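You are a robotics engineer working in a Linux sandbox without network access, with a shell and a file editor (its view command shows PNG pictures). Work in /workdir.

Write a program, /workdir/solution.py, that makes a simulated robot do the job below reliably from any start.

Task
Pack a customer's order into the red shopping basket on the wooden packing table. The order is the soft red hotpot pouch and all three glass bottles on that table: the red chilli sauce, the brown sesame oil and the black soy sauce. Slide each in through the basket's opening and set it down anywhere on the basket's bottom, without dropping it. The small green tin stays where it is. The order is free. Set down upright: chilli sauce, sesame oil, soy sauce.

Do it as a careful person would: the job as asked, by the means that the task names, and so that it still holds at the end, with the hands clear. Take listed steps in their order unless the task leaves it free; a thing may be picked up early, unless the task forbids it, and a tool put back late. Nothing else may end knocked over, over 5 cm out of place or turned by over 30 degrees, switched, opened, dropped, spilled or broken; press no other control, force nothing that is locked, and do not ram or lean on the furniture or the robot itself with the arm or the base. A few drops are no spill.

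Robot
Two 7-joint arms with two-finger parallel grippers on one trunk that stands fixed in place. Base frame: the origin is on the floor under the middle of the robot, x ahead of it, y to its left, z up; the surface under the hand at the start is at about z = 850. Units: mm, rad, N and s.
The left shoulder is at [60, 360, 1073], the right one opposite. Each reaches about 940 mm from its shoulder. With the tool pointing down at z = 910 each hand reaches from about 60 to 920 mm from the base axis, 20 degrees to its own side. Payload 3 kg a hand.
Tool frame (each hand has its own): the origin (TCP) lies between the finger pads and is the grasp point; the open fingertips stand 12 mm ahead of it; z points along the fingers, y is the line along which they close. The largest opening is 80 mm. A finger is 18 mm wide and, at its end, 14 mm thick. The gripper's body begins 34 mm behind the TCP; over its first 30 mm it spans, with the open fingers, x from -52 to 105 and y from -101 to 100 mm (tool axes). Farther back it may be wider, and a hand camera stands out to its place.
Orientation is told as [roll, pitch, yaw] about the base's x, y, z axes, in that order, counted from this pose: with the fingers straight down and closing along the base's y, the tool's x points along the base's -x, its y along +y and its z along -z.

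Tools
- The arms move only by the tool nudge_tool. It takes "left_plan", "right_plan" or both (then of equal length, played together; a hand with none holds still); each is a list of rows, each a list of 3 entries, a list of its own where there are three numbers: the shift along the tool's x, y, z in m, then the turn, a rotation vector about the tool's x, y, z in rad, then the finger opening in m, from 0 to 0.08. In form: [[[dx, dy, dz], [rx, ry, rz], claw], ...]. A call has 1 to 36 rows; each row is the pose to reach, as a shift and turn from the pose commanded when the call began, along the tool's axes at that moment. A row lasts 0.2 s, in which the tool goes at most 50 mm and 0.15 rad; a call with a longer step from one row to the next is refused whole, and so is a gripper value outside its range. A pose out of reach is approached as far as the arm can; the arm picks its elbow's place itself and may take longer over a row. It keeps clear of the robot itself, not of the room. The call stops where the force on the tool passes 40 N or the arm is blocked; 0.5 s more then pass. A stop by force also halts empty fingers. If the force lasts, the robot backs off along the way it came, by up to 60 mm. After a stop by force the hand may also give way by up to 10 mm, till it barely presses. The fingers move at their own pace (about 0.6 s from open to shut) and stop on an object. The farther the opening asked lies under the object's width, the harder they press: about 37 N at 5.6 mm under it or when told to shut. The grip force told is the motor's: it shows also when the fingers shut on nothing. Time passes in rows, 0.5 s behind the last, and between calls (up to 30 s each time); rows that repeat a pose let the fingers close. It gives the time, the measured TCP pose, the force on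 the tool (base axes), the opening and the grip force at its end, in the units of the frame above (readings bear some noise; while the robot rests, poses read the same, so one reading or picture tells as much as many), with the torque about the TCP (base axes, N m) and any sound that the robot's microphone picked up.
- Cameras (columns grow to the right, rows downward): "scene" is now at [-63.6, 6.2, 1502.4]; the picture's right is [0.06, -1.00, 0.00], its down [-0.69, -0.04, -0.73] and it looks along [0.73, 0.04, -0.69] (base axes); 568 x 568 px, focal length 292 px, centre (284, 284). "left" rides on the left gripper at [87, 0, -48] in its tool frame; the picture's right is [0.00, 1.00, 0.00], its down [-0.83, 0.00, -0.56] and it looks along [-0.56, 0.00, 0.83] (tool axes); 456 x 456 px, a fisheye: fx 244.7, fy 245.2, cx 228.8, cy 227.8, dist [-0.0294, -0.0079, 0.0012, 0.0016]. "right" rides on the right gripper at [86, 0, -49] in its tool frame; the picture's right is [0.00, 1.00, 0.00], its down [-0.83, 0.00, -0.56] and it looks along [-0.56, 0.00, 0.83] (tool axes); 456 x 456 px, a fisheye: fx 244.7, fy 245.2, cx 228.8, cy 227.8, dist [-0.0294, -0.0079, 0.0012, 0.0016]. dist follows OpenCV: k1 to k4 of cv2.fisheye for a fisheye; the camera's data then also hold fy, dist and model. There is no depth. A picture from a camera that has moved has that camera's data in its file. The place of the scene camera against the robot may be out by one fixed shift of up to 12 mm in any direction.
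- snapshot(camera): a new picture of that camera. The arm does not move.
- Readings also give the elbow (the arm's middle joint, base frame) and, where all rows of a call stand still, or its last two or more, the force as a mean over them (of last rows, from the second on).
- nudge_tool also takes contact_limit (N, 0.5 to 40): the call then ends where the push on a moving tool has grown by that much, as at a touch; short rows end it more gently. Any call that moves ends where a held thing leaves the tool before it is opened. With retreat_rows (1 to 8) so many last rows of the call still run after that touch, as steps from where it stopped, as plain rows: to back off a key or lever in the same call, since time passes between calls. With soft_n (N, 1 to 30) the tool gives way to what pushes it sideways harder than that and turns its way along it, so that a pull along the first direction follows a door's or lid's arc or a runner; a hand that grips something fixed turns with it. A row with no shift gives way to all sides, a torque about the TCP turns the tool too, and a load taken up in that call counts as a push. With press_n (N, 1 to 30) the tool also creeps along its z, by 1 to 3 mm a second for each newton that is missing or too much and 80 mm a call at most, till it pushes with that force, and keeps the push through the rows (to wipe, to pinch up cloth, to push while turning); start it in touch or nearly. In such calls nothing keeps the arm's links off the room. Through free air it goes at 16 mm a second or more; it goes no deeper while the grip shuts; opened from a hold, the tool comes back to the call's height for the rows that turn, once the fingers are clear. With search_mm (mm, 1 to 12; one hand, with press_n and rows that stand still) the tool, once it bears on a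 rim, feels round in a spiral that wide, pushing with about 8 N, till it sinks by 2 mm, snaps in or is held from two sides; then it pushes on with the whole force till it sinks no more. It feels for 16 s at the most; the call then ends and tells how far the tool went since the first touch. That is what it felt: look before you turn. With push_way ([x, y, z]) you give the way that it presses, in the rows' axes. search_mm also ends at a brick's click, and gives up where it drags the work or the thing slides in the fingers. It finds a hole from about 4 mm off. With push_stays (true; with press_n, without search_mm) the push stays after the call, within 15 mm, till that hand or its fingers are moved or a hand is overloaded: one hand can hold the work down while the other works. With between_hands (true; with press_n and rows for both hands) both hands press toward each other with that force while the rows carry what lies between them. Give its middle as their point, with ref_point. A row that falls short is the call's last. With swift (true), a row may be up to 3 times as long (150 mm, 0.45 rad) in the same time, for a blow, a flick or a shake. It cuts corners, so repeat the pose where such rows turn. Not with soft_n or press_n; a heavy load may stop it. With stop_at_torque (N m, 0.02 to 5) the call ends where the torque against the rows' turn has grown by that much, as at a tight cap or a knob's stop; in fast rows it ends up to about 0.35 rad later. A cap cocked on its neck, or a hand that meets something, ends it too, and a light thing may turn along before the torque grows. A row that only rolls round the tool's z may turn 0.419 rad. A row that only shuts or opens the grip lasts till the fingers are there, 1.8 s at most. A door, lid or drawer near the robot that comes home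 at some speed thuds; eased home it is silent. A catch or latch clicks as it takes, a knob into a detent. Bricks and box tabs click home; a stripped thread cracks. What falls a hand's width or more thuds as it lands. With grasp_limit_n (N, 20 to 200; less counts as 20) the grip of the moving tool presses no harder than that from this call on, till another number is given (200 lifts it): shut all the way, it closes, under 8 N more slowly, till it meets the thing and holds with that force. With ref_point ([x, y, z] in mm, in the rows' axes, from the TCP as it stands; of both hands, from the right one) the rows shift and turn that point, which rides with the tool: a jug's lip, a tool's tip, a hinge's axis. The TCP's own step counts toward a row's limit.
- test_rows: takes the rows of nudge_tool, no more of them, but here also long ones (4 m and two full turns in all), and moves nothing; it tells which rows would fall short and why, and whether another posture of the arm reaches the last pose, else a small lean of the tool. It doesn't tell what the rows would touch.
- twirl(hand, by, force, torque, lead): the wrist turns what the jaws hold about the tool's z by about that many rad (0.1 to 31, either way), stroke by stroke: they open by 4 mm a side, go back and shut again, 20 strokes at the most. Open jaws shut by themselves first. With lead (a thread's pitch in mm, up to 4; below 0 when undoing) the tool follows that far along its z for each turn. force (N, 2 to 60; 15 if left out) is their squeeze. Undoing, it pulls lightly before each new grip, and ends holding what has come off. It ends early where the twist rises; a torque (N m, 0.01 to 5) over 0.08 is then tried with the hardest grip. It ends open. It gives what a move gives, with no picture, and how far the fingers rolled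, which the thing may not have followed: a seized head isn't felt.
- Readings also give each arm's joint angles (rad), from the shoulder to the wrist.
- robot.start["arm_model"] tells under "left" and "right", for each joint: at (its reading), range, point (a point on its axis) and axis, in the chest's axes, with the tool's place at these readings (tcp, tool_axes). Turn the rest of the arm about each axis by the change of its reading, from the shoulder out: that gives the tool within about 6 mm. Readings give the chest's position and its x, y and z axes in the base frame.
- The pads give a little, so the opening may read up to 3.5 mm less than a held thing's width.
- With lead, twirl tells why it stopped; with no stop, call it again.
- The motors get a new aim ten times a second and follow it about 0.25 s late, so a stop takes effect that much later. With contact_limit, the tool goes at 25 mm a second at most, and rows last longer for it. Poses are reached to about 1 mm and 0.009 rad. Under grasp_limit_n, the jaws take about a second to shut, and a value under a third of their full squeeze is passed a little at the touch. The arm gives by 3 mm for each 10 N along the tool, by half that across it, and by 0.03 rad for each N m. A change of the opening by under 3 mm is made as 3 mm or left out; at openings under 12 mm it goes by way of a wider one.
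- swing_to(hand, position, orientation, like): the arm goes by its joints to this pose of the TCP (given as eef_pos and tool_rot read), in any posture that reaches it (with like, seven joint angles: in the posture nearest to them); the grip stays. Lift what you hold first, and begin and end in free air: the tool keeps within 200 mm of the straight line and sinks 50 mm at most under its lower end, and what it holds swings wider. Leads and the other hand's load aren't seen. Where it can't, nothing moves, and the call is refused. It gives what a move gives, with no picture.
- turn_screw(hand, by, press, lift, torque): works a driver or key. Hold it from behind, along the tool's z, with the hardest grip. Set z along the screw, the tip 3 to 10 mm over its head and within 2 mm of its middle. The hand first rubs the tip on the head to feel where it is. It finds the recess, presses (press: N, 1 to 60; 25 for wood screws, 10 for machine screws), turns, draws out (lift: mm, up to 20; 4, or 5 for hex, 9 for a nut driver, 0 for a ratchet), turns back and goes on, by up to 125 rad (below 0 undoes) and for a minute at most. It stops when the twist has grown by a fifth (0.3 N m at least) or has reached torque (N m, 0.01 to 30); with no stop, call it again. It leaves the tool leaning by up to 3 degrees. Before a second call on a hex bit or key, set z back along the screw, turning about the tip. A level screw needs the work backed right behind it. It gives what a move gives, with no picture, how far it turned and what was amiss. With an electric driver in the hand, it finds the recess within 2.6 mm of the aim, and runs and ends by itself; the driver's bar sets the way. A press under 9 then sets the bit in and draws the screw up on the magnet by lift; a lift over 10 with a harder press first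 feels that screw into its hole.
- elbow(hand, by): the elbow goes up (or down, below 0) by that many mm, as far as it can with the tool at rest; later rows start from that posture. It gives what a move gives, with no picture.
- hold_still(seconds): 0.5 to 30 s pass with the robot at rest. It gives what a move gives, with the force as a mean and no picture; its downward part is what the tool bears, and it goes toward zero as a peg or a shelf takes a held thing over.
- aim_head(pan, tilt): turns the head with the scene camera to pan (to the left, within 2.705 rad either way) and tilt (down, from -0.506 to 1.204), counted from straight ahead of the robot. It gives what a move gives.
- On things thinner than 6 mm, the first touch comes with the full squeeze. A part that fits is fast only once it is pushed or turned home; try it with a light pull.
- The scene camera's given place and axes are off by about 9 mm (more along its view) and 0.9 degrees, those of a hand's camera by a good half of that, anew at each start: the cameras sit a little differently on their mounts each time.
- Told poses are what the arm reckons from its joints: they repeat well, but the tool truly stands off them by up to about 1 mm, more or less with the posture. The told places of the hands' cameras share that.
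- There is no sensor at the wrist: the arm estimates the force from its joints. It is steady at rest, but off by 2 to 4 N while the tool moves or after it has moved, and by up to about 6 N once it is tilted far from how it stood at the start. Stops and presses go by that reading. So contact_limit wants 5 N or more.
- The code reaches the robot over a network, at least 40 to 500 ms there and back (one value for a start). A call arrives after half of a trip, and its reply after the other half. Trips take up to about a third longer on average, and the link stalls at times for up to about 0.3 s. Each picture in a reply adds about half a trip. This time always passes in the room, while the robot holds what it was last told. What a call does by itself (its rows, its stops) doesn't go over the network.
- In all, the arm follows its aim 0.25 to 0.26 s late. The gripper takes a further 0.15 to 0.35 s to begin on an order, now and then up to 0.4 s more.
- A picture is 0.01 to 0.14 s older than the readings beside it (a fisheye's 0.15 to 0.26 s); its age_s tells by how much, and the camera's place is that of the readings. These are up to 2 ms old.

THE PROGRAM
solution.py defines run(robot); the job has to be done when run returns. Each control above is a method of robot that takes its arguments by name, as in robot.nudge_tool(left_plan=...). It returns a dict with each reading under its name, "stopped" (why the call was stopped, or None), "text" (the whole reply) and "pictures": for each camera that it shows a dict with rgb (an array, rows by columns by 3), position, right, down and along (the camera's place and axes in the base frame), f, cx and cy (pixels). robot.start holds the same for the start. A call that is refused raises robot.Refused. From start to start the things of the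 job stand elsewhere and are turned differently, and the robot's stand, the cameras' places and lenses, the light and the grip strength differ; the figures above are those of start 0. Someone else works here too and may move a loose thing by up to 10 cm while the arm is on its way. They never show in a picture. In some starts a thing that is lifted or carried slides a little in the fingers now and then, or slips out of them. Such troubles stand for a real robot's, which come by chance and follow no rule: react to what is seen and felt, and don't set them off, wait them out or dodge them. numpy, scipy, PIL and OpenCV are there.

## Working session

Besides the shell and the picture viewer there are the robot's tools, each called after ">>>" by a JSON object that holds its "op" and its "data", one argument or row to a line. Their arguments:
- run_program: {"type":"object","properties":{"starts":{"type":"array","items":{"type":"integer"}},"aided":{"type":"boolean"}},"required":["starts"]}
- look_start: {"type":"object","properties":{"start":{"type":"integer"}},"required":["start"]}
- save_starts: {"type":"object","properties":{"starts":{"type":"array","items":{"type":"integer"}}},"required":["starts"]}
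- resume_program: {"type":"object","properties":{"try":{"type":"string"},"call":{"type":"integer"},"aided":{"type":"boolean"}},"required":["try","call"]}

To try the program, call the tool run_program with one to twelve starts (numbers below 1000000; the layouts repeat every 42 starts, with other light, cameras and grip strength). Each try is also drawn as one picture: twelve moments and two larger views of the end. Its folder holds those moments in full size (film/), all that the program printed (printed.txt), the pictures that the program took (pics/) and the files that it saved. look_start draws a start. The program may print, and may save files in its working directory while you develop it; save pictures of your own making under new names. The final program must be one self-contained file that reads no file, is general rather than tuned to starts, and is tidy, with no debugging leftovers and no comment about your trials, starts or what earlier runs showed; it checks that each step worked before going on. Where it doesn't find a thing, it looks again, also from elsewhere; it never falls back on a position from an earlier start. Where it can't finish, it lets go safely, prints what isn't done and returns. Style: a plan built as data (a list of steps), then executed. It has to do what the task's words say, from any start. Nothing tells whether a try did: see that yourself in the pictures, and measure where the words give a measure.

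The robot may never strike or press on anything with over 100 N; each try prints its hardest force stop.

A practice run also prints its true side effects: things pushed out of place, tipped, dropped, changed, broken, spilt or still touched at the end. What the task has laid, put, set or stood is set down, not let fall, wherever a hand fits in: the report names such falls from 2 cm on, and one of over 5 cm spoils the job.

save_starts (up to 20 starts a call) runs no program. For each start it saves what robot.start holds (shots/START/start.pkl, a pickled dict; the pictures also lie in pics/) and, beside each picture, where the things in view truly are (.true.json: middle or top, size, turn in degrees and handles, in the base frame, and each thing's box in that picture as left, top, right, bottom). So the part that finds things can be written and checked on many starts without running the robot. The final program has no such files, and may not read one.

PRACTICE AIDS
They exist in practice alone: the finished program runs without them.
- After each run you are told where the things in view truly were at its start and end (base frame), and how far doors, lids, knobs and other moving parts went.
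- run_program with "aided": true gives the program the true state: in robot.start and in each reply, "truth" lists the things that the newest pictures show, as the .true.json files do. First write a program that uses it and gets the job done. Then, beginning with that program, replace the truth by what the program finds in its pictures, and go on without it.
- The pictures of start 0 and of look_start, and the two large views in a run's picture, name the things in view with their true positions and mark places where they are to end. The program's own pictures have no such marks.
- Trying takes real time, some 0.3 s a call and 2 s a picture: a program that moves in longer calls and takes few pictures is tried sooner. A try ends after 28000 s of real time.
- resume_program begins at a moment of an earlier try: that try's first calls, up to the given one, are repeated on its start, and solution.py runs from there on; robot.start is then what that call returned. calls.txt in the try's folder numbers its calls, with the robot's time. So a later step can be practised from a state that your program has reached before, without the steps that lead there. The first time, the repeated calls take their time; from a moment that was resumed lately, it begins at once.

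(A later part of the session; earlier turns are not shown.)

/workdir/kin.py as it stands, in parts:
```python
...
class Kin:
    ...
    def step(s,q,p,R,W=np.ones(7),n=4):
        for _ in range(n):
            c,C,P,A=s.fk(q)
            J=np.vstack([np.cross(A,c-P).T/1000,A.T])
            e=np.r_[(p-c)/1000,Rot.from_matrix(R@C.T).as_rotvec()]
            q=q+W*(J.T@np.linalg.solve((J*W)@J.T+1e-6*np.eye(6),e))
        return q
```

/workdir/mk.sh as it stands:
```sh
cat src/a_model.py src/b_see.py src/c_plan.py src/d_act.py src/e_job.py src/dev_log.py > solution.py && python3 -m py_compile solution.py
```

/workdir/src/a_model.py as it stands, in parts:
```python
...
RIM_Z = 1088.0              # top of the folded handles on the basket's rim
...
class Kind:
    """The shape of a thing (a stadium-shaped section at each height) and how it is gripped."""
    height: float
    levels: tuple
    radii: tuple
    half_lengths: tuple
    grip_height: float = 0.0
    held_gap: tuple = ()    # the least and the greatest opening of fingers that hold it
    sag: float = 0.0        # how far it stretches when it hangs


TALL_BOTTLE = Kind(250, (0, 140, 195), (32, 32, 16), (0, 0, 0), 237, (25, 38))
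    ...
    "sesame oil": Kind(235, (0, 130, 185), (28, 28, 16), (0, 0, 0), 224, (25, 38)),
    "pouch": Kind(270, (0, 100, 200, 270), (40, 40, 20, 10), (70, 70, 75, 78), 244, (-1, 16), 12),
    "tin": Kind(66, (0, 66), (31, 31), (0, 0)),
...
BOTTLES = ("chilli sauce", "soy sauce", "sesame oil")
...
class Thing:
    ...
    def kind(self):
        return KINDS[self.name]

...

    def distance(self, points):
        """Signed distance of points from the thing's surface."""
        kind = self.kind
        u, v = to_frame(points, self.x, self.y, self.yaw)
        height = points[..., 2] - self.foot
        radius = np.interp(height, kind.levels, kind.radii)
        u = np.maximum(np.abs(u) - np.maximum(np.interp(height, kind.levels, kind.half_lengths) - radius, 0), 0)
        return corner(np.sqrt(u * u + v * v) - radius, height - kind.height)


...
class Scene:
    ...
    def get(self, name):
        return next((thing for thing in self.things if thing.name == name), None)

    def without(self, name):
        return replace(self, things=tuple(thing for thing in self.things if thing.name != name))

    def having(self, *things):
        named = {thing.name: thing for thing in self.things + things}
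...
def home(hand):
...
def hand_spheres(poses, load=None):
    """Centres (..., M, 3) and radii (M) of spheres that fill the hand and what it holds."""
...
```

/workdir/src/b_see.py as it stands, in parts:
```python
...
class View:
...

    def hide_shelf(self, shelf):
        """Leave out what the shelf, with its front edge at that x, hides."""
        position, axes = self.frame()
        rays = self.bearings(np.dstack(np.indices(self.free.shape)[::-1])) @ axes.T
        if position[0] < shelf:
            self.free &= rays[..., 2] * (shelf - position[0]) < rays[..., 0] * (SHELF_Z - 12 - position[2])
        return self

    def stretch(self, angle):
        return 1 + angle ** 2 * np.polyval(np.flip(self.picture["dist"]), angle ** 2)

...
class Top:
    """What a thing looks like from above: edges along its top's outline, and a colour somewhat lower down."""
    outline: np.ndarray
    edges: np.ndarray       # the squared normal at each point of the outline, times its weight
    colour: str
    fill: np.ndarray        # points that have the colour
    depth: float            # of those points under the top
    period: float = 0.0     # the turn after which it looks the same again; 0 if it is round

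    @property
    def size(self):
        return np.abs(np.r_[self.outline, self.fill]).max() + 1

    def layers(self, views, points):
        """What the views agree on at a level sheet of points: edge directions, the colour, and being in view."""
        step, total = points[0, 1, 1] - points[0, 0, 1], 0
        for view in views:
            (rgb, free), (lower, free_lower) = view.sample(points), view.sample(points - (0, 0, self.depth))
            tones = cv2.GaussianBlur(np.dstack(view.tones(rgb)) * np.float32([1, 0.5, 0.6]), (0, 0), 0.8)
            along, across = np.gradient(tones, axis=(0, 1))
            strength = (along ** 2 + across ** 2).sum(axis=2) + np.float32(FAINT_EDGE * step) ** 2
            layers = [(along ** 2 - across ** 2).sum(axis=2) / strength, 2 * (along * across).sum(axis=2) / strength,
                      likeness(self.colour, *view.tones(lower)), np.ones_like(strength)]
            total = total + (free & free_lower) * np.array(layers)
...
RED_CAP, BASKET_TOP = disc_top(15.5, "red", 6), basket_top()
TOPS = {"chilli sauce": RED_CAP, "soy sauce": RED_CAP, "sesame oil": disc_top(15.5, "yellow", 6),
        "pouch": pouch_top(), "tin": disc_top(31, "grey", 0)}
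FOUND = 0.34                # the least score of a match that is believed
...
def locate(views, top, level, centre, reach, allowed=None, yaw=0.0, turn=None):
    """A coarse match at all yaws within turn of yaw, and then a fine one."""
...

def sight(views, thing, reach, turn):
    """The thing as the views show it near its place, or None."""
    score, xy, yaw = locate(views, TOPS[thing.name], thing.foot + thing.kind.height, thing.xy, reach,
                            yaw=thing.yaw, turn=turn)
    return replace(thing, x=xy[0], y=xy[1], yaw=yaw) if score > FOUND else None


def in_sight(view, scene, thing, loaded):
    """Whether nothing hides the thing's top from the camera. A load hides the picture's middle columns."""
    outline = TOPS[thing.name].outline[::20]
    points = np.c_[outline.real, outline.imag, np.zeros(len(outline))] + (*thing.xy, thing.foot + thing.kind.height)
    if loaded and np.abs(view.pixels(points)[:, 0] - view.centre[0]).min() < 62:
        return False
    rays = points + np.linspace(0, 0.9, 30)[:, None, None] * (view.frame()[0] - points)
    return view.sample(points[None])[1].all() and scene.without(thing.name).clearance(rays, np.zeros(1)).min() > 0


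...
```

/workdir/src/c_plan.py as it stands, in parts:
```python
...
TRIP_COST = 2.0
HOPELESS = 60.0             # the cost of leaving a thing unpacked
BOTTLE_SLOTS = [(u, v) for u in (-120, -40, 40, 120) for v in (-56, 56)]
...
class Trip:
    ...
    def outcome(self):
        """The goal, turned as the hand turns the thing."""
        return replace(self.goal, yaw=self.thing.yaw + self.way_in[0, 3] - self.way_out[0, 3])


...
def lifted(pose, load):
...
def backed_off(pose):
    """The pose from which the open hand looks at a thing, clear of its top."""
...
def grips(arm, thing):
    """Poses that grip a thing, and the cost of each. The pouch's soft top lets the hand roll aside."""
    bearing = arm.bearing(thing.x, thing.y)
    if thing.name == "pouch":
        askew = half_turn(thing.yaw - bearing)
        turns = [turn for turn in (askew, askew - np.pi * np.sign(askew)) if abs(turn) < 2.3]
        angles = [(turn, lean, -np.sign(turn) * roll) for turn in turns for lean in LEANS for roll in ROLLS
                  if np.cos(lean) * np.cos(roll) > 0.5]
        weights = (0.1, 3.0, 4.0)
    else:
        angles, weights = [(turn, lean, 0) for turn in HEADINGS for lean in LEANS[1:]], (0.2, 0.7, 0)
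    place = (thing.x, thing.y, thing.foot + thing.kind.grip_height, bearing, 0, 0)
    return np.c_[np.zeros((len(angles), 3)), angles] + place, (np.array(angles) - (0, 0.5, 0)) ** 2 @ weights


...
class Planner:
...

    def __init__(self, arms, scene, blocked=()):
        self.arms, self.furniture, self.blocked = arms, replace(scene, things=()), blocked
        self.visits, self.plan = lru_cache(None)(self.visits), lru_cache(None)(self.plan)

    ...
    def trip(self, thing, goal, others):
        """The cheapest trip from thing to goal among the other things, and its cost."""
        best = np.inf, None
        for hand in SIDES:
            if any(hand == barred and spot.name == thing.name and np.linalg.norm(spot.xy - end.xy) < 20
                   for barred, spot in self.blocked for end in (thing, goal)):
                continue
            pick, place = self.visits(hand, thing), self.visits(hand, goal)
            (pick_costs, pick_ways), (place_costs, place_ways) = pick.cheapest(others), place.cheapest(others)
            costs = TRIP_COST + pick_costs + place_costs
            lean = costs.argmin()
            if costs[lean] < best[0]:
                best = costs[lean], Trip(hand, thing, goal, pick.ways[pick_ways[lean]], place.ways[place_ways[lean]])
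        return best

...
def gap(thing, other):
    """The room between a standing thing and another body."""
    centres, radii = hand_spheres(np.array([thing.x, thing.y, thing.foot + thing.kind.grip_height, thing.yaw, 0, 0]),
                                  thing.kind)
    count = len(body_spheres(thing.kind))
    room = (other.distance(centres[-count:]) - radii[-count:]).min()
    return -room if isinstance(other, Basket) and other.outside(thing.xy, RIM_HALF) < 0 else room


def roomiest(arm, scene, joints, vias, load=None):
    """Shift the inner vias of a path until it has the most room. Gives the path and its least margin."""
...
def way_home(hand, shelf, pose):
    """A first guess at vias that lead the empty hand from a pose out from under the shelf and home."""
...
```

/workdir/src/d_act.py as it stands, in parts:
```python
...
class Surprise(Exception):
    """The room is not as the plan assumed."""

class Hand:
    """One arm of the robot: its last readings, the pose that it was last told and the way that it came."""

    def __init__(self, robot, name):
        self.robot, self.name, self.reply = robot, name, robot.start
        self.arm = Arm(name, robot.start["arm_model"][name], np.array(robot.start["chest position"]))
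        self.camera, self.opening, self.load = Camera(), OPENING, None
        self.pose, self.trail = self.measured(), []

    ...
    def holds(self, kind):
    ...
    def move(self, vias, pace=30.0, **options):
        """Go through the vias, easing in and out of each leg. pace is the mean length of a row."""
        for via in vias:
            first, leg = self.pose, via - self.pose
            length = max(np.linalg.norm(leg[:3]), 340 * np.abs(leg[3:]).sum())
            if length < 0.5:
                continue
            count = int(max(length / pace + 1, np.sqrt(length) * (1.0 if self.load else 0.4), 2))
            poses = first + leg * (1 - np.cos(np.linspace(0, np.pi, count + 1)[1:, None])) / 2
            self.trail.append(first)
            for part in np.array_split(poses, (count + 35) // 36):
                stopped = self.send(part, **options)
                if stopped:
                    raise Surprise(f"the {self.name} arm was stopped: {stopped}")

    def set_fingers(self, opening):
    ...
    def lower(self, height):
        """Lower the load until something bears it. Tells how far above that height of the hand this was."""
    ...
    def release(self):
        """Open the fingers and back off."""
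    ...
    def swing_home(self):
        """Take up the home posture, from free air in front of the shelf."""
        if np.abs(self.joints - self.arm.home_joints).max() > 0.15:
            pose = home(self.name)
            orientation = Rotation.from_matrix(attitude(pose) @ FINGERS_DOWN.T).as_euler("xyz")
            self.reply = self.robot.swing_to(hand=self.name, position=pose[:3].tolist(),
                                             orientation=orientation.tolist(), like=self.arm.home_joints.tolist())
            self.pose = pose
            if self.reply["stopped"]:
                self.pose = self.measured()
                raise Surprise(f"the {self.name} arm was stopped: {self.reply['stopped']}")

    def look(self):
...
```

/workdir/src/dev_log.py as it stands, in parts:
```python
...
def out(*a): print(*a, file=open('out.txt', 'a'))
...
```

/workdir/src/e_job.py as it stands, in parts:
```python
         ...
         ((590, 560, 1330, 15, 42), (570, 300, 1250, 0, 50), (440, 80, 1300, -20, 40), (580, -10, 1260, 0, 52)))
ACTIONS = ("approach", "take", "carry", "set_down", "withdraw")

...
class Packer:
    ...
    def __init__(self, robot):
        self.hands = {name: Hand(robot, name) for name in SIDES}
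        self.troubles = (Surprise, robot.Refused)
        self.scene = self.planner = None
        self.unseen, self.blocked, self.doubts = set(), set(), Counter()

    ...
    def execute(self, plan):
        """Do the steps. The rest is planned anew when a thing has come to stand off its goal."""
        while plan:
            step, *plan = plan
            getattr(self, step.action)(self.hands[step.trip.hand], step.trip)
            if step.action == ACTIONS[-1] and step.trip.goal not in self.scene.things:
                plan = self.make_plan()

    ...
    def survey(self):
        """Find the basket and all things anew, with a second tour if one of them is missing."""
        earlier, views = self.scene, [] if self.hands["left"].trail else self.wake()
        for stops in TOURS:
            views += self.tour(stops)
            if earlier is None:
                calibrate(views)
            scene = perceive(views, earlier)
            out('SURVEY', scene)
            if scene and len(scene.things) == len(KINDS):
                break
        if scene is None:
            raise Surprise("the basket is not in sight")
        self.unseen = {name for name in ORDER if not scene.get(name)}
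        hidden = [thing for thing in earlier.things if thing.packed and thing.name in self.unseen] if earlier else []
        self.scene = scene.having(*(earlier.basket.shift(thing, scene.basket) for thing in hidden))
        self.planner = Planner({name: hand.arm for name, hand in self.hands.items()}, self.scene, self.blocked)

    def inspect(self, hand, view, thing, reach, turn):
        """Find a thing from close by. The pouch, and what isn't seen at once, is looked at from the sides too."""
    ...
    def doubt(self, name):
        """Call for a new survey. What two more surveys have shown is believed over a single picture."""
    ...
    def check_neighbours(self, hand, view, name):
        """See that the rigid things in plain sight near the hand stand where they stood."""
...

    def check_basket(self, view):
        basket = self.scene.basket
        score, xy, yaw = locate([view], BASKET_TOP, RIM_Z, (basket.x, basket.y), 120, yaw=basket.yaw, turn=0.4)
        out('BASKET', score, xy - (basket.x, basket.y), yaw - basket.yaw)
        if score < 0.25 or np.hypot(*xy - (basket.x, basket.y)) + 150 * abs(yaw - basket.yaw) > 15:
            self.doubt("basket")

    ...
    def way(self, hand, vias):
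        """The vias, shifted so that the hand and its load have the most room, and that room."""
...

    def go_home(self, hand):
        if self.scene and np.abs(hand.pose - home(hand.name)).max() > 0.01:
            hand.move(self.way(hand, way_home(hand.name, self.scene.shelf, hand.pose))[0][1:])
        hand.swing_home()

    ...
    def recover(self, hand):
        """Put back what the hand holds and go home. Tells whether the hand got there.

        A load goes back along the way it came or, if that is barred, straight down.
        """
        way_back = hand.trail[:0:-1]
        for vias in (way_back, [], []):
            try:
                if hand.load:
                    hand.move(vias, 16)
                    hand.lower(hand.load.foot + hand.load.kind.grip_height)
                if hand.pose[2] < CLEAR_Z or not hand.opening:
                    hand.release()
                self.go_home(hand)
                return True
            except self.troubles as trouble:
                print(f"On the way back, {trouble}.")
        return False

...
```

View /workdir/v/a.png

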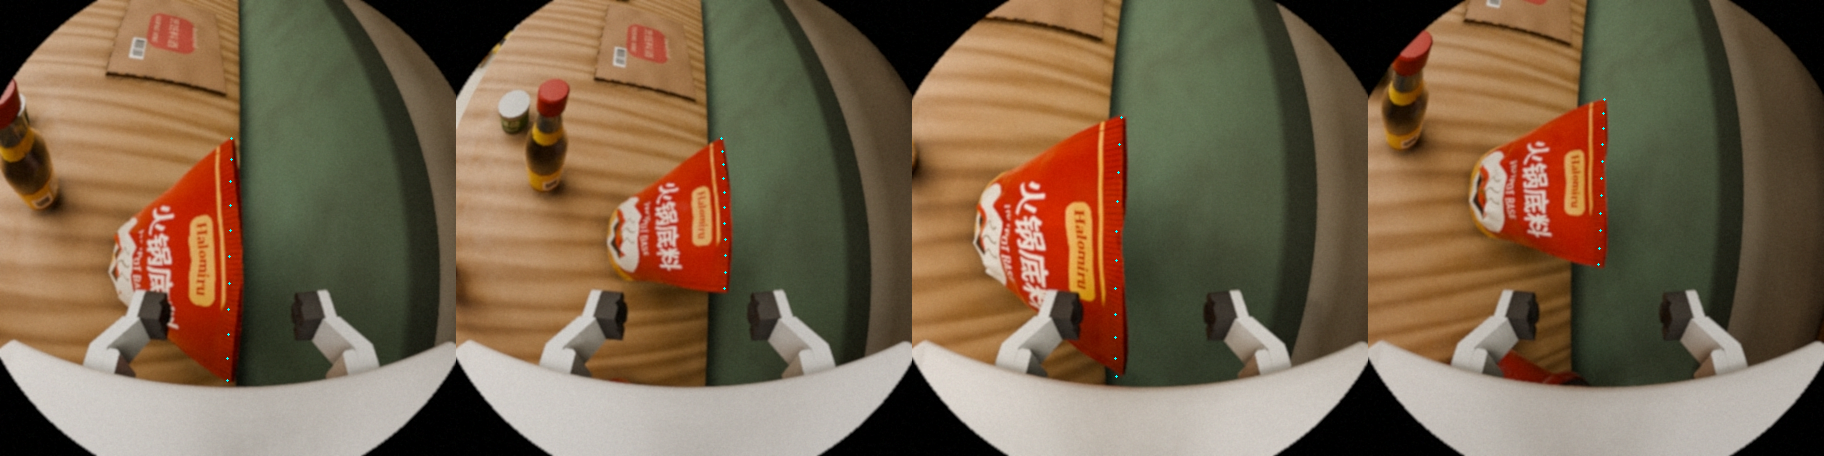

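```bash
cd /workdir && python3 - <<'E'
def edit(p,*pairs):
    s=open(p).read()
    for a,b in pairs:
        if isinstance(a,tuple): a=s[s.index(a[0]):s.index(a[1])]
        assert s.count(a)==1,(p,a,s.count(a))
        s=s.replace(a,b)
    open(p,'w').write(s)
open('ed.py','w').write('''def edit(p,*pairs):
    s=open(p).read()
    for a,b in pairs:
        if isinstance(a,tuple): a=s[s.index(a[0]):s.index(a[1])]
        assert s.count(a)==1,(p,a,s.count(a))
        s=s.replace(a,b)
    open(p,'w').write(s)
''')
edit('src/b_see.py',
 (('    def hide_shelf(','    def stretch('),''),
 (('def sight(','def in_sight('),'''def sight(views, thing, reach, turn):
    """The thing as the views show it near its place, or None. A match counts the less the farther off it is."""
    score, xy, yaw = locate(views, TOPS[thing.name], thing.foot + thing.kind.height, thing.xy, reach,
                            lambda places: np.exp(-np.sum(((places[..., :2] - thing.xy) / 50) ** 2, axis=-1)),
                            thing.yaw, turn)
    return replace(thing, x=xy[0], y=xy[1], yaw=yaw) if score > FOUND else None


'''))
edit('src/a_model.py',
 ('''    sag: float = 0.0        # how far it stretches when it hangs
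''','''    sag: float = 0.0        # how far it stretches when it hangs
    bow: float = 0.0        # how far its top stands off to its back
'''),
 ('244, (-1, 16), 12)','244, (-1, 16), 12, 8)'),
 ('''    def distance(self, points):
        """Signed distance of points from the thing's surface."""''','''    @property
    def grip_point(self):
        bow = 0.0 if self.packed else self.kind.bow
        return np.r_[self.xy + bow * np.array([-np.sin(self.yaw), np.cos(self.yaw)]), self.foot + self.kind.grip_height]

    def distance(self, points):
        """Signed distance of points from the thing's surface."""'''))
edit('src/c_plan.py',
 ('place = (thing.x, thing.y, thing.foot + thing.kind.grip_height, bearing, 0, 0)','place = (*thing.grip_point, bearing, 0, 0)'),
 ('HOPELESS = 60.0 ','SETBACK_COST = 15.0         # of trying again where a hand has found its way barred\nHOPELESS = 60.0 '),
 ('''scene, blocked=()):
        self.arms, self.furniture, self.blocked = arms, replace(scene, things=()), blocked''','''scene, setbacks=()):
        self.arms, self.furniture, self.setbacks = arms, replace(scene, things=()), setbacks'''),
 (('            if any(hand == barred','            pick, place = self'),'''            setbacks = sum(hand == barred and spot.name == thing.name and np.linalg.norm(spot.xy - end.xy) < 20
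                           for barred, spot in self.setbacks for end in (thing, goal))
'''),
 ('costs = TRIP_COST + pick_costs','costs = TRIP_COST + SETBACK_COST * setbacks + pick_costs'),
 ('''    centres, radii = hand_spheres(np.array([thing.x, thing.y, thing.foot + thing.kind.grip_height, thing.yaw, 0, 0]),
                                  thing.kind)''','''    centres, radii = hand_spheres(np.r_[thing.grip_point, thing.yaw, 0, 0], thing.kind)'''),
 ('''        return replace(self.goal, yaw=self.thing.yaw + self.way_in[0, 3] - self.way_out[0, 3])''',
  '''        x, y, _, heading = self.way_in[0, :4]
        return replace(self.goal, x=x, y=y, yaw=self.thing.yaw + heading - self.way_out[0, 3])'''),
 ('"""The goal, turned as the hand turns the thing."""','"""The goal, as it stands under the hand and is turned by it."""'))
edit('src/d_act.py',
 ('''class Hand:''','''class Barred(Surprise):
    """The hand has met something, or would have."""


class Hand:'''),
 ('''                    raise Surprise(f"the {self.name} arm was stopped: {stopped}")''','''                    raise Barred(f"the {self.name} arm was stopped: {stopped}")'''),
 ('''                raise Surprise(f"the {self.name} arm was stopped: {self.reply['stopped']}")''','''                raise Barred(f"the {self.name} arm was stopped: {self.reply['stopped']}")'''))
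edit('src/e_job.py',
 ('''        self.scene = self.planner = None
        self.unseen, self.blocked, self.doubts = set(), set(), Counter()''','''        self.scene = self.planner = self.route = None
        self.unseen, self.setbacks, self.doubts = set(), [], Counter()'''),
 ('self.scene, self.blocked)','self.scene, self.setbacks)'),
 ('''            getattr(self, step.action)(self.hands[step.trip.hand], step.trip)
            if step.action == ACTIONS[-1] and step.trip.goal not in self.scene.things:''','''            trip = step.trip
            try:
                getattr(self, step.action)(self.hands[trip.hand], trip)
            except Barred:
                self.setbacks.append((trip.hand, trip.thing if step.action in ("approach", "take") else trip.goal))
                raise
            if step.action == "withdraw" and trip.goal not in self.scene.things:'''),
 ('ACTIONS = ("approach", "take",','ACTIONS = ("approach", "find_route", "take",'),
 (('    def check_basket(','    def go_home('),'''    def check_basket(self, views):
        """See that the basket stands where it stood, in the last view or, if that is unclear, in all of them."""
        basket = self.scene.basket
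        for used in (views[-1:], views):
            score, xy, yaw = locate(used, BASKET_TOP, RIM_Z, (basket.x, basket.y), 120, yaw=basket.yaw, turn=0.4)
            out('BASKET', score, xy - (basket.x, basket.y), yaw - basket.yaw)
            if score > 0.45:
                break
        if score < 0.25 or np.hypot(*xy - (basket.x, basket.y)) + 150 * abs(yaw - basket.yaw) > 15:
            self.doubt("basket")

    # -------------------------------------------------------------- the steps

    def approach(self, hand, trip):
        """Bring the hand over the thing and see that it and its neighbours stand where they stood."""
        thing = trip.thing
        vias = way_home(hand.name, self.scene.shelf, backed_off(trip.way_out[0]))[::-1]
        vias, margin = roomiest(hand.arm, self.scene, hand.joints, vias)
        out('path margin %.1f' % margin)
        if margin < 0:
            raise Barred(f"there is no room on the way to the {thing.name}")
        hand.move(vias[1:])
        view = hand.look()
        seen = self.inspect(hand, view, thing, 30, 0.3)
        out('SEEN', trip.thing, seen)
        if seen and np.linalg.norm(seen.xy - thing.xy) < (9 if thing.name in BOTTLES else 22):
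            self.scene = self.scene.having(replace(thing, x=(seen.x + thing.x) / 2, y=(seen.y + thing.y) / 2))
        else:
            self.doubt(thing.name)
        self.check_neighbours(hand, view, thing.name)

    def find_route(self, hand, trip):
        """Settle the whole way of the load before the thing is touched."""
        thing = self.scene.get(trip.thing.name)
        start = lifted(np.r_[thing.grip_point, trip.way_out[0, 3:]], thing.kind)
        vias = [start, *trip.way_out[2:], (trip.way_out[-1] + trip.way_in[-1]) / 2, *trip.way_in[:0:-1]]
        self.route, margin = roomiest(hand.arm, self.scene.without(thing.name), hand.joints, vias, thing.kind)
        out('path margin %.1f' % margin)
        if margin < -2:
            raise Barred(f"there is no room to carry the {thing.name}")

    def take(self, hand, trip):
        """Grip the thing and lift it a little."""
        thing = self.scene.get(trip.thing.name)
        hand.move([np.r_[thing.grip_point, trip.way_out[0, 3:]]], 12, contact_limit=12)
        hand.set_fingers(0)
        if not hand.holds(thing.kind):
            raise Surprise(f"the fingers did not close on the {thing.name}")
        hand.load, hand.trail = thing, []
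        hand.move(self.route[:1], 6)

    def carry(self, hand, trip):
        """Carry the thing over its goal, see that nothing has been moved there, and bring it down."""
        hand.move(self.route[1:2], 22)
        views = []
        for via in self.route[2:-2]:
            hand.move([via], 22)
            views.append(hand.look())
        if trip.goal.packed:
            self.check_basket(views)
        self.check_neighbours(hand, views[-1], trip.thing.name)
        hand.move(self.route[-2:], 16, contact_limit=15)

    def set_down(self, hand, trip):
        """Lower the thing until it stands, and let go of it."""
        if hand.lower(trip.way_in[0, 2]) > 26 + 2 * trip.goal.kind.sag:
            raise Barred(f"something lies under the {trip.goal.name}")
        self.scene = self.scene.having(trip.outcome)
        hand.release()

    def withdraw(self, hand, trip):
        """See that the thing stands, note where, and go home. The pouch may also lie in the basket."""
        rigid, seen = trip.goal.name in BOTTLES, self.inspect(hand, hand.look(), trip.outcome, 45, 0.45)
        out('SEEN', trip.outcome, seen)
        if seen:
            on_goal = rigid and np.linalg.norm(seen.xy - trip.goal.xy) < 6
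            self.scene = self.scene.having(trip.goal if on_goal else seen)
        elif rigid or not trip.goal.packed:
            raise Surprise(f"the {trip.goal.name} is not seen standing where it was set down")
        self.go_home(hand)

'''),
 ('''            hand.move(self.way(hand, way_home(hand.name, self.scene.shelf, hand.pose))[0][1:])''','''            vias, margin = roomiest(hand.arm, self.scene, hand.joints, way_home(hand.name, self.scene.shelf, hand.pose))
            out('path margin %.1f' % margin)
            hand.move(vias[1:])'''),
 ('hand.lower(hand.load.foot + hand.load.kind.grip_height)','hand.lower(hand.load.grip_point[2])'))
E
sh mk.sh
```

```text
(no output)
```

>>> {"op": "run_program", "data": {
  "starts": [67,55,24,27,28,26,29,47,48,50]
}}

```text
start 67: the program ran to its end; ended at 461 s after 195 calls; force stops 0; side effects: none; picture: runs/015_start67/film.png
truly, at the start (base frame, mm): chilli sauce bottle middle [605.0, -61.0, 975.0], turned 92.0 degrees; sesame oil bottle middle [547.0, 384.0, 968.0], turned 94.0 degrees; hotpot base pouch middle [865.0, 150.0, 985.0], turned 0.0 degrees; soy sauce bottle middle [777.0, 402.0, 975.0], turned 162.0 degrees; shopping basket right handle middle [804.0, -8.0, 1084.0], turned to 90.0 degrees (shut 90.0, open -12.0); shopping basket left handle middle [804.0, -332.0, 1084.0], turned to 90.0 degrees (shut 90.0, open -12.0); mint tin middle [685.0, 450.0, 883.0], turned 0.0 degrees; shopping basket middle [805.0, -170.0, 965.0], turned 90.0 degrees
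truly, at the end (base frame, mm): chilli sauce bottle middle [860.0, -132.0, 979.0], turned 33.0 degrees; basket top [805.0, -170.0, 854.0], turned 90.0 degrees; sesame oil bottle middle [859.0, -49.0, 971.0], turned 65.0 degrees; hotpot base pouch middle [766.0, -267.0, 988.0]; soy sauce bottle middle [750.0, -52.0, 979.0], turned 127.0 degrees; small cooking wine carton middle [900.0, 590.0, 1470.0], turned -89.0 degrees
truly, parts that move: shopping basket right handle turns from 90 (shut) to -12 (open) degrees: 90 at the start, 90 to 90 on the way, 90 at the end; shopping basket left handle turns from 90 (shut) to -12 (open) degrees: 90 at the start, 90 to 90 on the way, 90 at the end; packing table third bay top drawer slides from 0 (shut) to 336 (open) mm: 0 at the start, 0 to 0 on the way, 0 at the end

start 55: the program ran to its end; ended at 510 s after 223 calls; force stops 0; side effects: none; picture: runs/015_start55/film.png
truly, at the start (base frame, mm): chilli sauce bottle middle [520.0, 95.0, 975.0], turned 0.0 degrees; basket top [661.0, -237.0, 854.0], turned 23.0 degrees; sesame oil bottle middle [433.0, 103.0, 968.0], turned -94.0 degrees; hotpot base pouch middle [783.0, 196.0, 985.0], turned -89.0 degrees; soy sauce bottle middle [612.0, 289.0, 975.0], turned 179.0 degrees; shopping basket left handle middle [512.0, -300.0, 1084.0], turned to 90.0 degrees (shut 90.0, open -12.0); shopping basket middle [661.0, -237.0, 965.0], turned 23.0 degrees; mint tin middle [520.0, 395.0, 883.0], turned 0.0 degrees; shopping basket right handle middle [809.0, -172.0, 1084.0], turned to 90.0 degrees (shut 90.0, open -12.0); small noodle carton middle [850.0, 310.0, 1470.0], turned -86.0 degrees; small dark soy carton middle [850.0, -250.0,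 1470.0], turned -91.0 degrees
truly, at the end (base frame, mm): chilli sauce bottle middle [748.0, -137.0, 979.0], turned -26.0 degrees; basket top [661.0, -237.0, 854.0], turned 23.0 degrees; sesame oil bottle middle [722.0, -272.0, 971.0], turned -153.0 degrees; hotpot base pouch middle [578.0, -277.0, 988.0]; soy sauce bottle middle [676.0, -168.0, 979.0], turned 161.0 degrees; shopping basket left handle middle [512.0, -300.0, 1084.0], turned to 90.0 degrees (shut 90.0, open -12.0); small cooking wine carton middle [850.0, 590.0, 1470.0], turned -89.0 degrees; small noodle carton middle [850.0, 310.0, 1470.0], turned -86.0 degrees; small dark soy carton middle [850.0, -250.0, 1470.0], turned -91.0 degrees
truly, parts that move: shopping basket left handle turns from 90 (shut) to -12 (open) degrees: 90 at the start, 90 to 90 on the way, 90 at the end; shopping basket right handle turns from 90 (shut) to -12 (open) degrees: 90 at the start, 90 to 90 on the way, 90 at the end; packing table third bay top drawer slides from 0 (shut) to 336 (open) mm: 0 at the start, 0 to 0 on the way, 0 at the end
Looking again: there is no room to carry the pouch.

start 24: the program ran to its end; ended at 402 s after 188 calls; force stops 0; side effects: none; picture: runs/015_start24/film.png
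truly, at the start (base frame, mm): chilli sauce bottle middle [499.0, 203.0, 975.0], turned -179.0 degrees; basket top [588.0, -254.0, 854.0], turned 82.0 degrees; sesame oil bottle middle [485.0, 337.0, 968.0], turned 96.0 degrees; hotpot base pouch middle [633.0, 200.0, 985.0], turned 0.0 degrees; soy sauce bottle middle [556.0, 574.0, 975.0], turned 96.0 degrees; shopping basket right handle middle [611.0, -94.0, 1084.0], turned to 90.0 degrees (shut 90.0, open -12.0); shopping basket middle [588.0, -254.0, 965.0], turned 82.0 degrees; shopping basket left handle middle [563.0, -414.0, 1084.0], turned to 90.0 degrees (shut 90.0, open -12.0); small dark soy carton middle [850.0, -200.0, 1470.0], turned -91.0 degrees; mint tin middle [453.0, 500.0, 883.0], turned 0.0 degrees; small noodle carton middle [850.0, 360.0, 1470.0], turned -86.0 degrees; small vinegar carton middle [850.0, 80.0, 1470.0], turned -91.0 degrees
truly, at the end (base frame, mm): chilli sauce bottle middle [662.0, -147.0, 979.0], turned 149.0 degrees; basket top [588.0, -254.0, 854.0], turned 82.0 degrees; sesame oil bottle middle [551.0, -129.0, 971.0], turned 54.0 degrees; hotpot base pouch middle [574.0, -358.0, 988.0]; soy sauce bottle middle [540.0, -211.0, 979.0], turned 22.0 degrees; shopping basket left handle middle [563.0, -414.0, 1084.0], turned to 90.0 degrees (shut 90.0, open -12.0); small cooking wine carton middle [850.0, 640.0, 1470.0], turned -89.0 degrees; small noodle carton middle [850.0, 360.0, 1470.0], turned -86.0 degrees
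truly, parts that move: shopping basket right handle turns from 90 (shut) to -12 (open) degrees: 90 at the start, 90 to 90 on the way, 90 at the end; shopping basket left handle turns from 90 (shut) to -12 (open) degrees: 90 at the start, 90 to 90 on the way, 90 at the end; packing table third bay top drawer slides from 0 (shut) to 336 (open) mm: 0 at the start, 0 to 0 on the way, 0 at the end
Looking again: the sesame oil is not seen where it was.

start 27: the program ran to its end; ended at 362 s after 159 calls; force stops 0; side effects: none; picture: runs/015_start27/film.png
truly, at the start (base frame, mm): chilli sauce bottle middle [618.0, 165.0, 975.0], turned -89.0 degrees; basket top [740.0, -133.0, 854.0], turned 77.0 degrees; sesame oil bottle middle [904.0, 313.0, 968.0], turned 180.0 degrees; hotpot base pouch middle [853.0, 192.0, 985.0], turned -1.0 degrees; soy sauce bottle middle [816.0, 438.0, 975.0], turned 90.0 degrees; shopping basket left handle middle [703.0, -290.0, 1084.0], turned to 90.0 degrees (shut 90.0, open -12.0); shopping basket middle [740.0, -133.0, 965.0], turned 77.0 degrees; shopping basket right handle middle [775.0, 25.0, 1084.0], turned to 90.0 degrees (shut 90.0, open -12.0); mint tin middle [688.0, 400.0, 883.0], turned 0.0 degrees; packing table third bay top drawer middle [596.0, -221.0, 706.0], slid to 0.0 (shut 0.0, open 336.0)
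truly, at the end (base frame, mm): chilli sauce bottle middle [712.0, -4.0, 979.0], turned -103.0 degrees; basket top [740.0, -133.0, 854.0], turned 77.0 degrees; sesame oil bottle middle [802.0, -106.0, 971.0], turned 136.0 degrees; hotpot base pouch middle [713.0, -248.0, 988.0]; soy sauce bottle middle [821.0, -29.0, 979.0], turned 41.0 degrees; shopping basket left handle middle [703.0, -290.0, 1084.0], turned to 90.0 degrees (shut 90.0, open -12.0); small cooking wine carton middle [900.0, 540.0, 1470.0], turned -89.0 degrees
truly, parts that move: shopping basket left handle turns from 90 (shut) to -12 (open) degrees: 90 at the start, 90 to 90 on the way, 90 at the end; shopping basket right handle turns from 90 (shut) to -12 (open) degrees: 90 at the start, 90 to 90 on the way, 90 at the end; packing table third bay top drawer slides from 0 (shut) to 336 (open) mm: 0 at the start, 0 to 0 on the way, 0 at the end

start 28: the program ran to its end; ended at 412 s after 182 calls; force stops 0; side effects: none; picture: runs/015_start28/film.png
truly, at the start (base frame, mm): chilli sauce bottle middle [506.0, 60.0, 975.0], turned 177.0 degrees; sesame oil bottle middle [541.0, 172.0, 968.0], turned 82.0 degrees; hotpot base pouch middle [800.0, 21.0, 985.0], turned 0.0 degrees; soy sauce bottle middle [897.0, 329.0, 975.0], turned -102.0 degrees; shopping basket left handle middle [762.0, -187.0, 1084.0], turned to 90.0 degrees (shut 90.0, open -12.0); shopping basket right handle middle [684.0, -501.0, 1084.0], turned to 90.0 degrees (shut 90.0, open -12.0); shopping basket middle [722.0, -344.0, 965.0], turned -104.0 degrees; mint tin middle [620.0, 321.0, 883.0], turned 0.0 degrees
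truly, at the end (base frame, mm): chilli sauce bottle middle [806.0, -241.0, 979.0], turned 143.0 degrees; basket top [722.0, -344.0, 854.0], turned -104.0 degrees; sesame oil bottle middle [786.0, -318.0, 971.0], turned 37.0 degrees; hotpot base pouch middle [694.0, -452.0, 988.0]; soy sauce bottle middle [699.0, -213.0, 979.0], turned -155.0 degrees; shopping basket right handle middle [684.0, -501.0, 1084.0], turned to 90.0 degrees (shut 90.0, open -12.0)
truly, parts that move: shopping basket left handle turns from 90 (shut) to -12 (open) degrees: 90 at the start, 90 to 90 on the way, 90 at the end; shopping basket right handle turns from 90 (shut) to -12 (open) degrees: 90 at the start, 90 to 90 on the way, 90 at the end; packing table third bay top drawer slides from 0 (shut) to 336 (open) mm: 0 at the start, 0 to 0 on the way, 0 at the end

start 26: the program ran to its end; ended at 344 s after 157 calls; force stops 0; side effects: none; picture: runs/015_start26/film.png
truly, at the start (base frame, mm): chilli sauce bottle middle [492.0, -144.0, 975.0], turned -87.0 degrees; basket top [690.0, -335.0, 854.0], turned 90.0 degrees; sesame oil bottle middle [599.0, 200.0, 968.0], turned -175.0 degrees; hotpot base pouch middle [750.0, -15.0, 985.0], turned 0.0 degrees; soy sauce bottle middle [473.0, 236.0, 975.0], turned 75.0 degrees; shopping basket left handle middle [689.0, -497.0, 1084.0], turned to 90.0 degrees (shut 90.0, open -12.0); shopping basket middle [690.0, -335.0, 965.0], turned 90.0 degrees; shopping basket right handle middle [689.0, -173.0, 1084.0], turned to 90.0 degrees (shut 90.0, open -12.0); mint tin middle [570.0, 285.0, 883.0], turned 0.0 degrees; small noodle carton middle [900.0, 260.0, 1470.0], turned -86.0 degrees; small vinegar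 carton middle [900.0, -20.0, 1470.0], turned -91.0 degrees
truly, at the end (base frame, mm): chilli sauce bottle middle [637.0, -455.0, 979.0], turned -137.0 degrees; basket top [690.0, -335.0, 854.0], turned 90.0 degrees; sesame oil bottle middle [747.0, -373.0, 971.0], turned 89.0 degrees; hotpot base pouch middle [701.0, -215.0, 988.0]; soy sauce bottle middle [747.0, -454.0, 979.0], turned 12.0 degrees; shopping basket left handle middle [689.0, -497.0, 1084.0], turned to 90.0 degrees (shut 90.0, open -12.0); small cooking wine carton middle [900.0, 540.0, 1470.0], turned -89.0 degrees
truly, parts that move: shopping basket left handle turns from 90 (shut) to -12 (open) degrees: 90 at the start, 90 to 90 on the way, 90 at the end; shopping basket right handle turns from 90 (shut) to -12 (open) degrees: 90 at the start, 90 to 90 on the way, 90 at the end; packing table third bay top drawer slides from 0 (shut) to 336 (open) mm: 0 at the start, 0 to 0 on the way, 0 at the end

start 29: the program ran to its end; ended at 362 s after 159 calls; force stops 0; side effects: none; picture: runs/015_start29/film.png
truly, at the start (base frame, mm): chilli sauce bottle middle [581.0, 266.0, 975.0], turned 90.0 degrees; basket top [699.0, 19.0, 854.0], turned -170.0 degrees; sesame oil bottle middle [521.0, 524.0, 968.0], turned 92.0 degrees; hotpot base pouch middle [750.0, 313.0, 985.0], turned 0.0 degrees; soy sauce bottle middle [877.0, 483.0, 975.0], turned -108.0 degrees; shopping basket right handle middle [540.0, -9.0, 1084.0], turned to 90.0 degrees (shut 90.0, open -12.0); shopping basket middle [699.0, 19.0, 965.0], turned -170.0 degrees; shopping basket left handle middle [859.0, 45.0, 1084.0], turned to 90.0 degrees (shut 90.0, open -12.0); mint tin middle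 [570.0, 613.0, 883.0], turned 0.0 degrees
truly, at the end (base frame, mm): chilli sauce bottle middle [809.0, 94.0, 979.0], turned 81.0 degrees; sesame oil bottle middle [729.0, 80.0, 971.0], turned 49.0 degrees; hotpot base pouch middle [607.0, 11.0, 988.0]; soy sauce bottle middle [830.0, -16.0, 979.0], turned -142.0 degrees; small cooking wine carton middle [900.0, 590.0, 1470.0], turned -89.0 degrees
truly, parts that move: shopping basket right handle turns from 90 (shut) to -12 (open) degrees: 90 at the start, 90 to 90 on the way, 90 at the end; shopping basket left handle turns from 90 (shut) to -12 (open) degrees: 90 at the start, 90 to 90 on the way, 90 at the end; packing table third bay top drawer slides from 0 (shut) to 336 (open) mm: 0 at the start, 0 to 0 on the way, 0 at the end

start 47: the program ran to its end; ended at 397 s after 159 calls; force stops 0; side effects: none; picture: runs/015_start47/film.png
truly, at the start (base frame, mm): chilli sauce bottle middle [570.0, 128.0, 975.0], turned 0.0 degrees; basket top [716.0, -242.0, 854.0], turned 83.0 degrees; sesame oil bottle middle [490.0, 361.0, 968.0], turned -172.0 degrees; hotpot base pouch middle [783.0, 187.0, 985.0], turned -179.0 degrees; soy sauce bottle middle [623.0, 232.0, 975.0], turned -163.0 degrees; shopping basket right handle middle [734.0, -81.0, 1084.0], turned to 90.0 degrees (shut 90.0, open -12.0); shopping basket middle [716.0, -242.0, 965.0], turned 83.0 degrees; shopping basket left handle middle [696.0, -403.0, 1084.0], turned to 90.0 degrees (shut 90.0, open -12.0); mint tin middle [570.0, 428.0, 883.0], turned 0.0 degrees
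truly, at the end (base frame, mm): chilli sauce bottle middle [776.0, -206.0, 979.0], turned -32.0 degrees; basket top [716.0, -242.0, 854.0], turned 83.0 degrees; sesame oil bottle middle [672.0, -114.0, 971.0], turned 87.0 degrees; hotpot base pouch middle [707.0, -358.0, 988.0]; soy sauce bottle middle [787.0, -129.0, 979.0], turned 159.0 degrees; shopping basket left handle middle [696.0, -403.0, 1084.0], turned to 90.0 degrees (shut 90.0, open -12.0); small noodle carton middle [900.0, 360.0, 1470.0], turned -86.0 degrees; small cooking wine carton middle [900.0, 640.0, 1470.0], turned -89.0 degrees
truly, parts that move: shopping basket right handle turns from 90 (shut) to -12 (open) degrees: 90 at the start, 90 to 90 on the way, 90 at the end; shopping basket left handle turns from 90 (shut) to -12 (open) degrees: 90 at the start, 90 to 90 on the way, 90 at the end; packing table third bay top drawer slides from 0 (shut) to 336 (open) mm: 0 at the start, 0 to 0 on the way, 0 at the end

start 48: the program ran to its end; ended at 394 s after 199 calls; force stops 0; side effects: none; picture: runs/015_start48/film.png
truly, at the start (base frame, mm): chilli sauce bottle middle [747.0, 200.0, 975.0], turned 0.0 degrees; basket top [755.0, -113.0, 854.0], turned 113.0 degrees; sesame oil bottle middle [622.0, 533.0, 968.0], turned 3.0 degrees; hotpot base pouch middle [938.0, 224.0, 985.0], turned 178.0 degrees; soy sauce bottle middle [882.0, 402.0, 975.0], turned 106.0 degrees; shopping basket right handle middle [691.0, 36.0, 1084.0], turned to 90.0 degrees (shut 90.0, open -12.0); shopping basket middle [755.0, -113.0, 965.0], turned 113.0 degrees; shopping basket left handle middle [817.0, -263.0, 1084.0], turned to 90.0 degrees (shut 90.0, open -12.0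); packing table third bay top drawer middle [646.0, -121.0, 706.0], slid to 0.0 (shut 0.0, open 336.0); mint tin middle [747.0, 500.0, 883.0], turned 0.0 degrees
truly, at the end (base frame, mm): chilli sauce bottle middle [658.0, -24.0, 979.0], turned -19.0 degrees; basket top [755.0, -113.0, 854.0], turned 113.0 degrees; sesame oil bottle middle [792.0, -55.0, 971.0], turned -44.0 degrees; hotpot base pouch middle [807.0, -214.0, 988.0]; soy sauce bottle middle [762.0, 18.0, 979.0], turned 78.0 degrees
truly, parts that move: shopping basket right handle turns from 90 (shut) to -12 (open) degrees: 90 at the start, 90 to 90 on the way, 90 at the end; shopping basket left handle turns from 90 (shut) to -12 (open) degrees: 90 at the start, 90 to 90 on the way, 90 at the end; packing table third bay top drawer slides from 0 (shut) to 336 (open) mm: 0 at the start, 0 to 0 on the way, 0 at the end

start 50: the program ran to its end; ended at 408 s after 182 calls; force stops 0; side effects: none; picture: runs/015_start50/film.png
truly, at the start (base frame, mm): chilli sauce bottle middle [572.0, 112.0, 975.0], turned -177.0 degrees; sesame oil bottle middle [412.0, 177.0, 968.0], turned 86.0 degrees; hotpot base pouch middle [737.0, 200.0, 985.0], turned 0.0 degrees; soy sauce bottle middle [715.0, 325.0, 975.0], turned 2.0 degrees; shopping basket right handle middle [607.0, -388.0, 1084.0], turned to 90.0 degrees (shut 90.0, open -12.0); shopping basket middle [703.0, -258.0, 965.0], turned -127.0 degrees; shopping basket left handle middle [801.0, -129.0, 1084.0], turned to 90.0 degrees (shut 90.0, open -12.0); mint tin middle [557.0, 500.0, 883.0], turned 0.0 degrees
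truly, at the end (base frame, mm): chilli sauce bottle middle [771.0, -259.0, 979.0], turned 178.0 degrees; sesame oil bottle middle [729.0, -128.0, 971.0], turned 33.0 degrees; hotpot base pouch middle [631.0, -349.0, 988.0]; soy sauce bottle middle [682.0, -193.0, 979.0], turned -60.0 degrees; shopping basket right handle middle [607.0, -388.0, 1084.0], turned to 90.0 degrees (shut 90.0, open -12.0); small noodle carton middle [850.0, 360.0, 1470.0], turned -86.0 degrees; small cooking wine carton middle [850.0, 640.0, 1470.0], turned -89.0 degrees
truly, parts that move: shopping basket right handle turns from 90 (shut) to -12 (open) degrees: 90 at the start, 90 to 90 on the way, 90 at the end; shopping basket left handle turns from 90 (shut) to -12 (open) degrees: 90 at the start, 90 to 90 on the way, 90 at the end; packing table third bay top drawer slides from 0 (shut) to 336 (open) mm: 0 at the start, 0 to 0 on the way, 0 at the end
```

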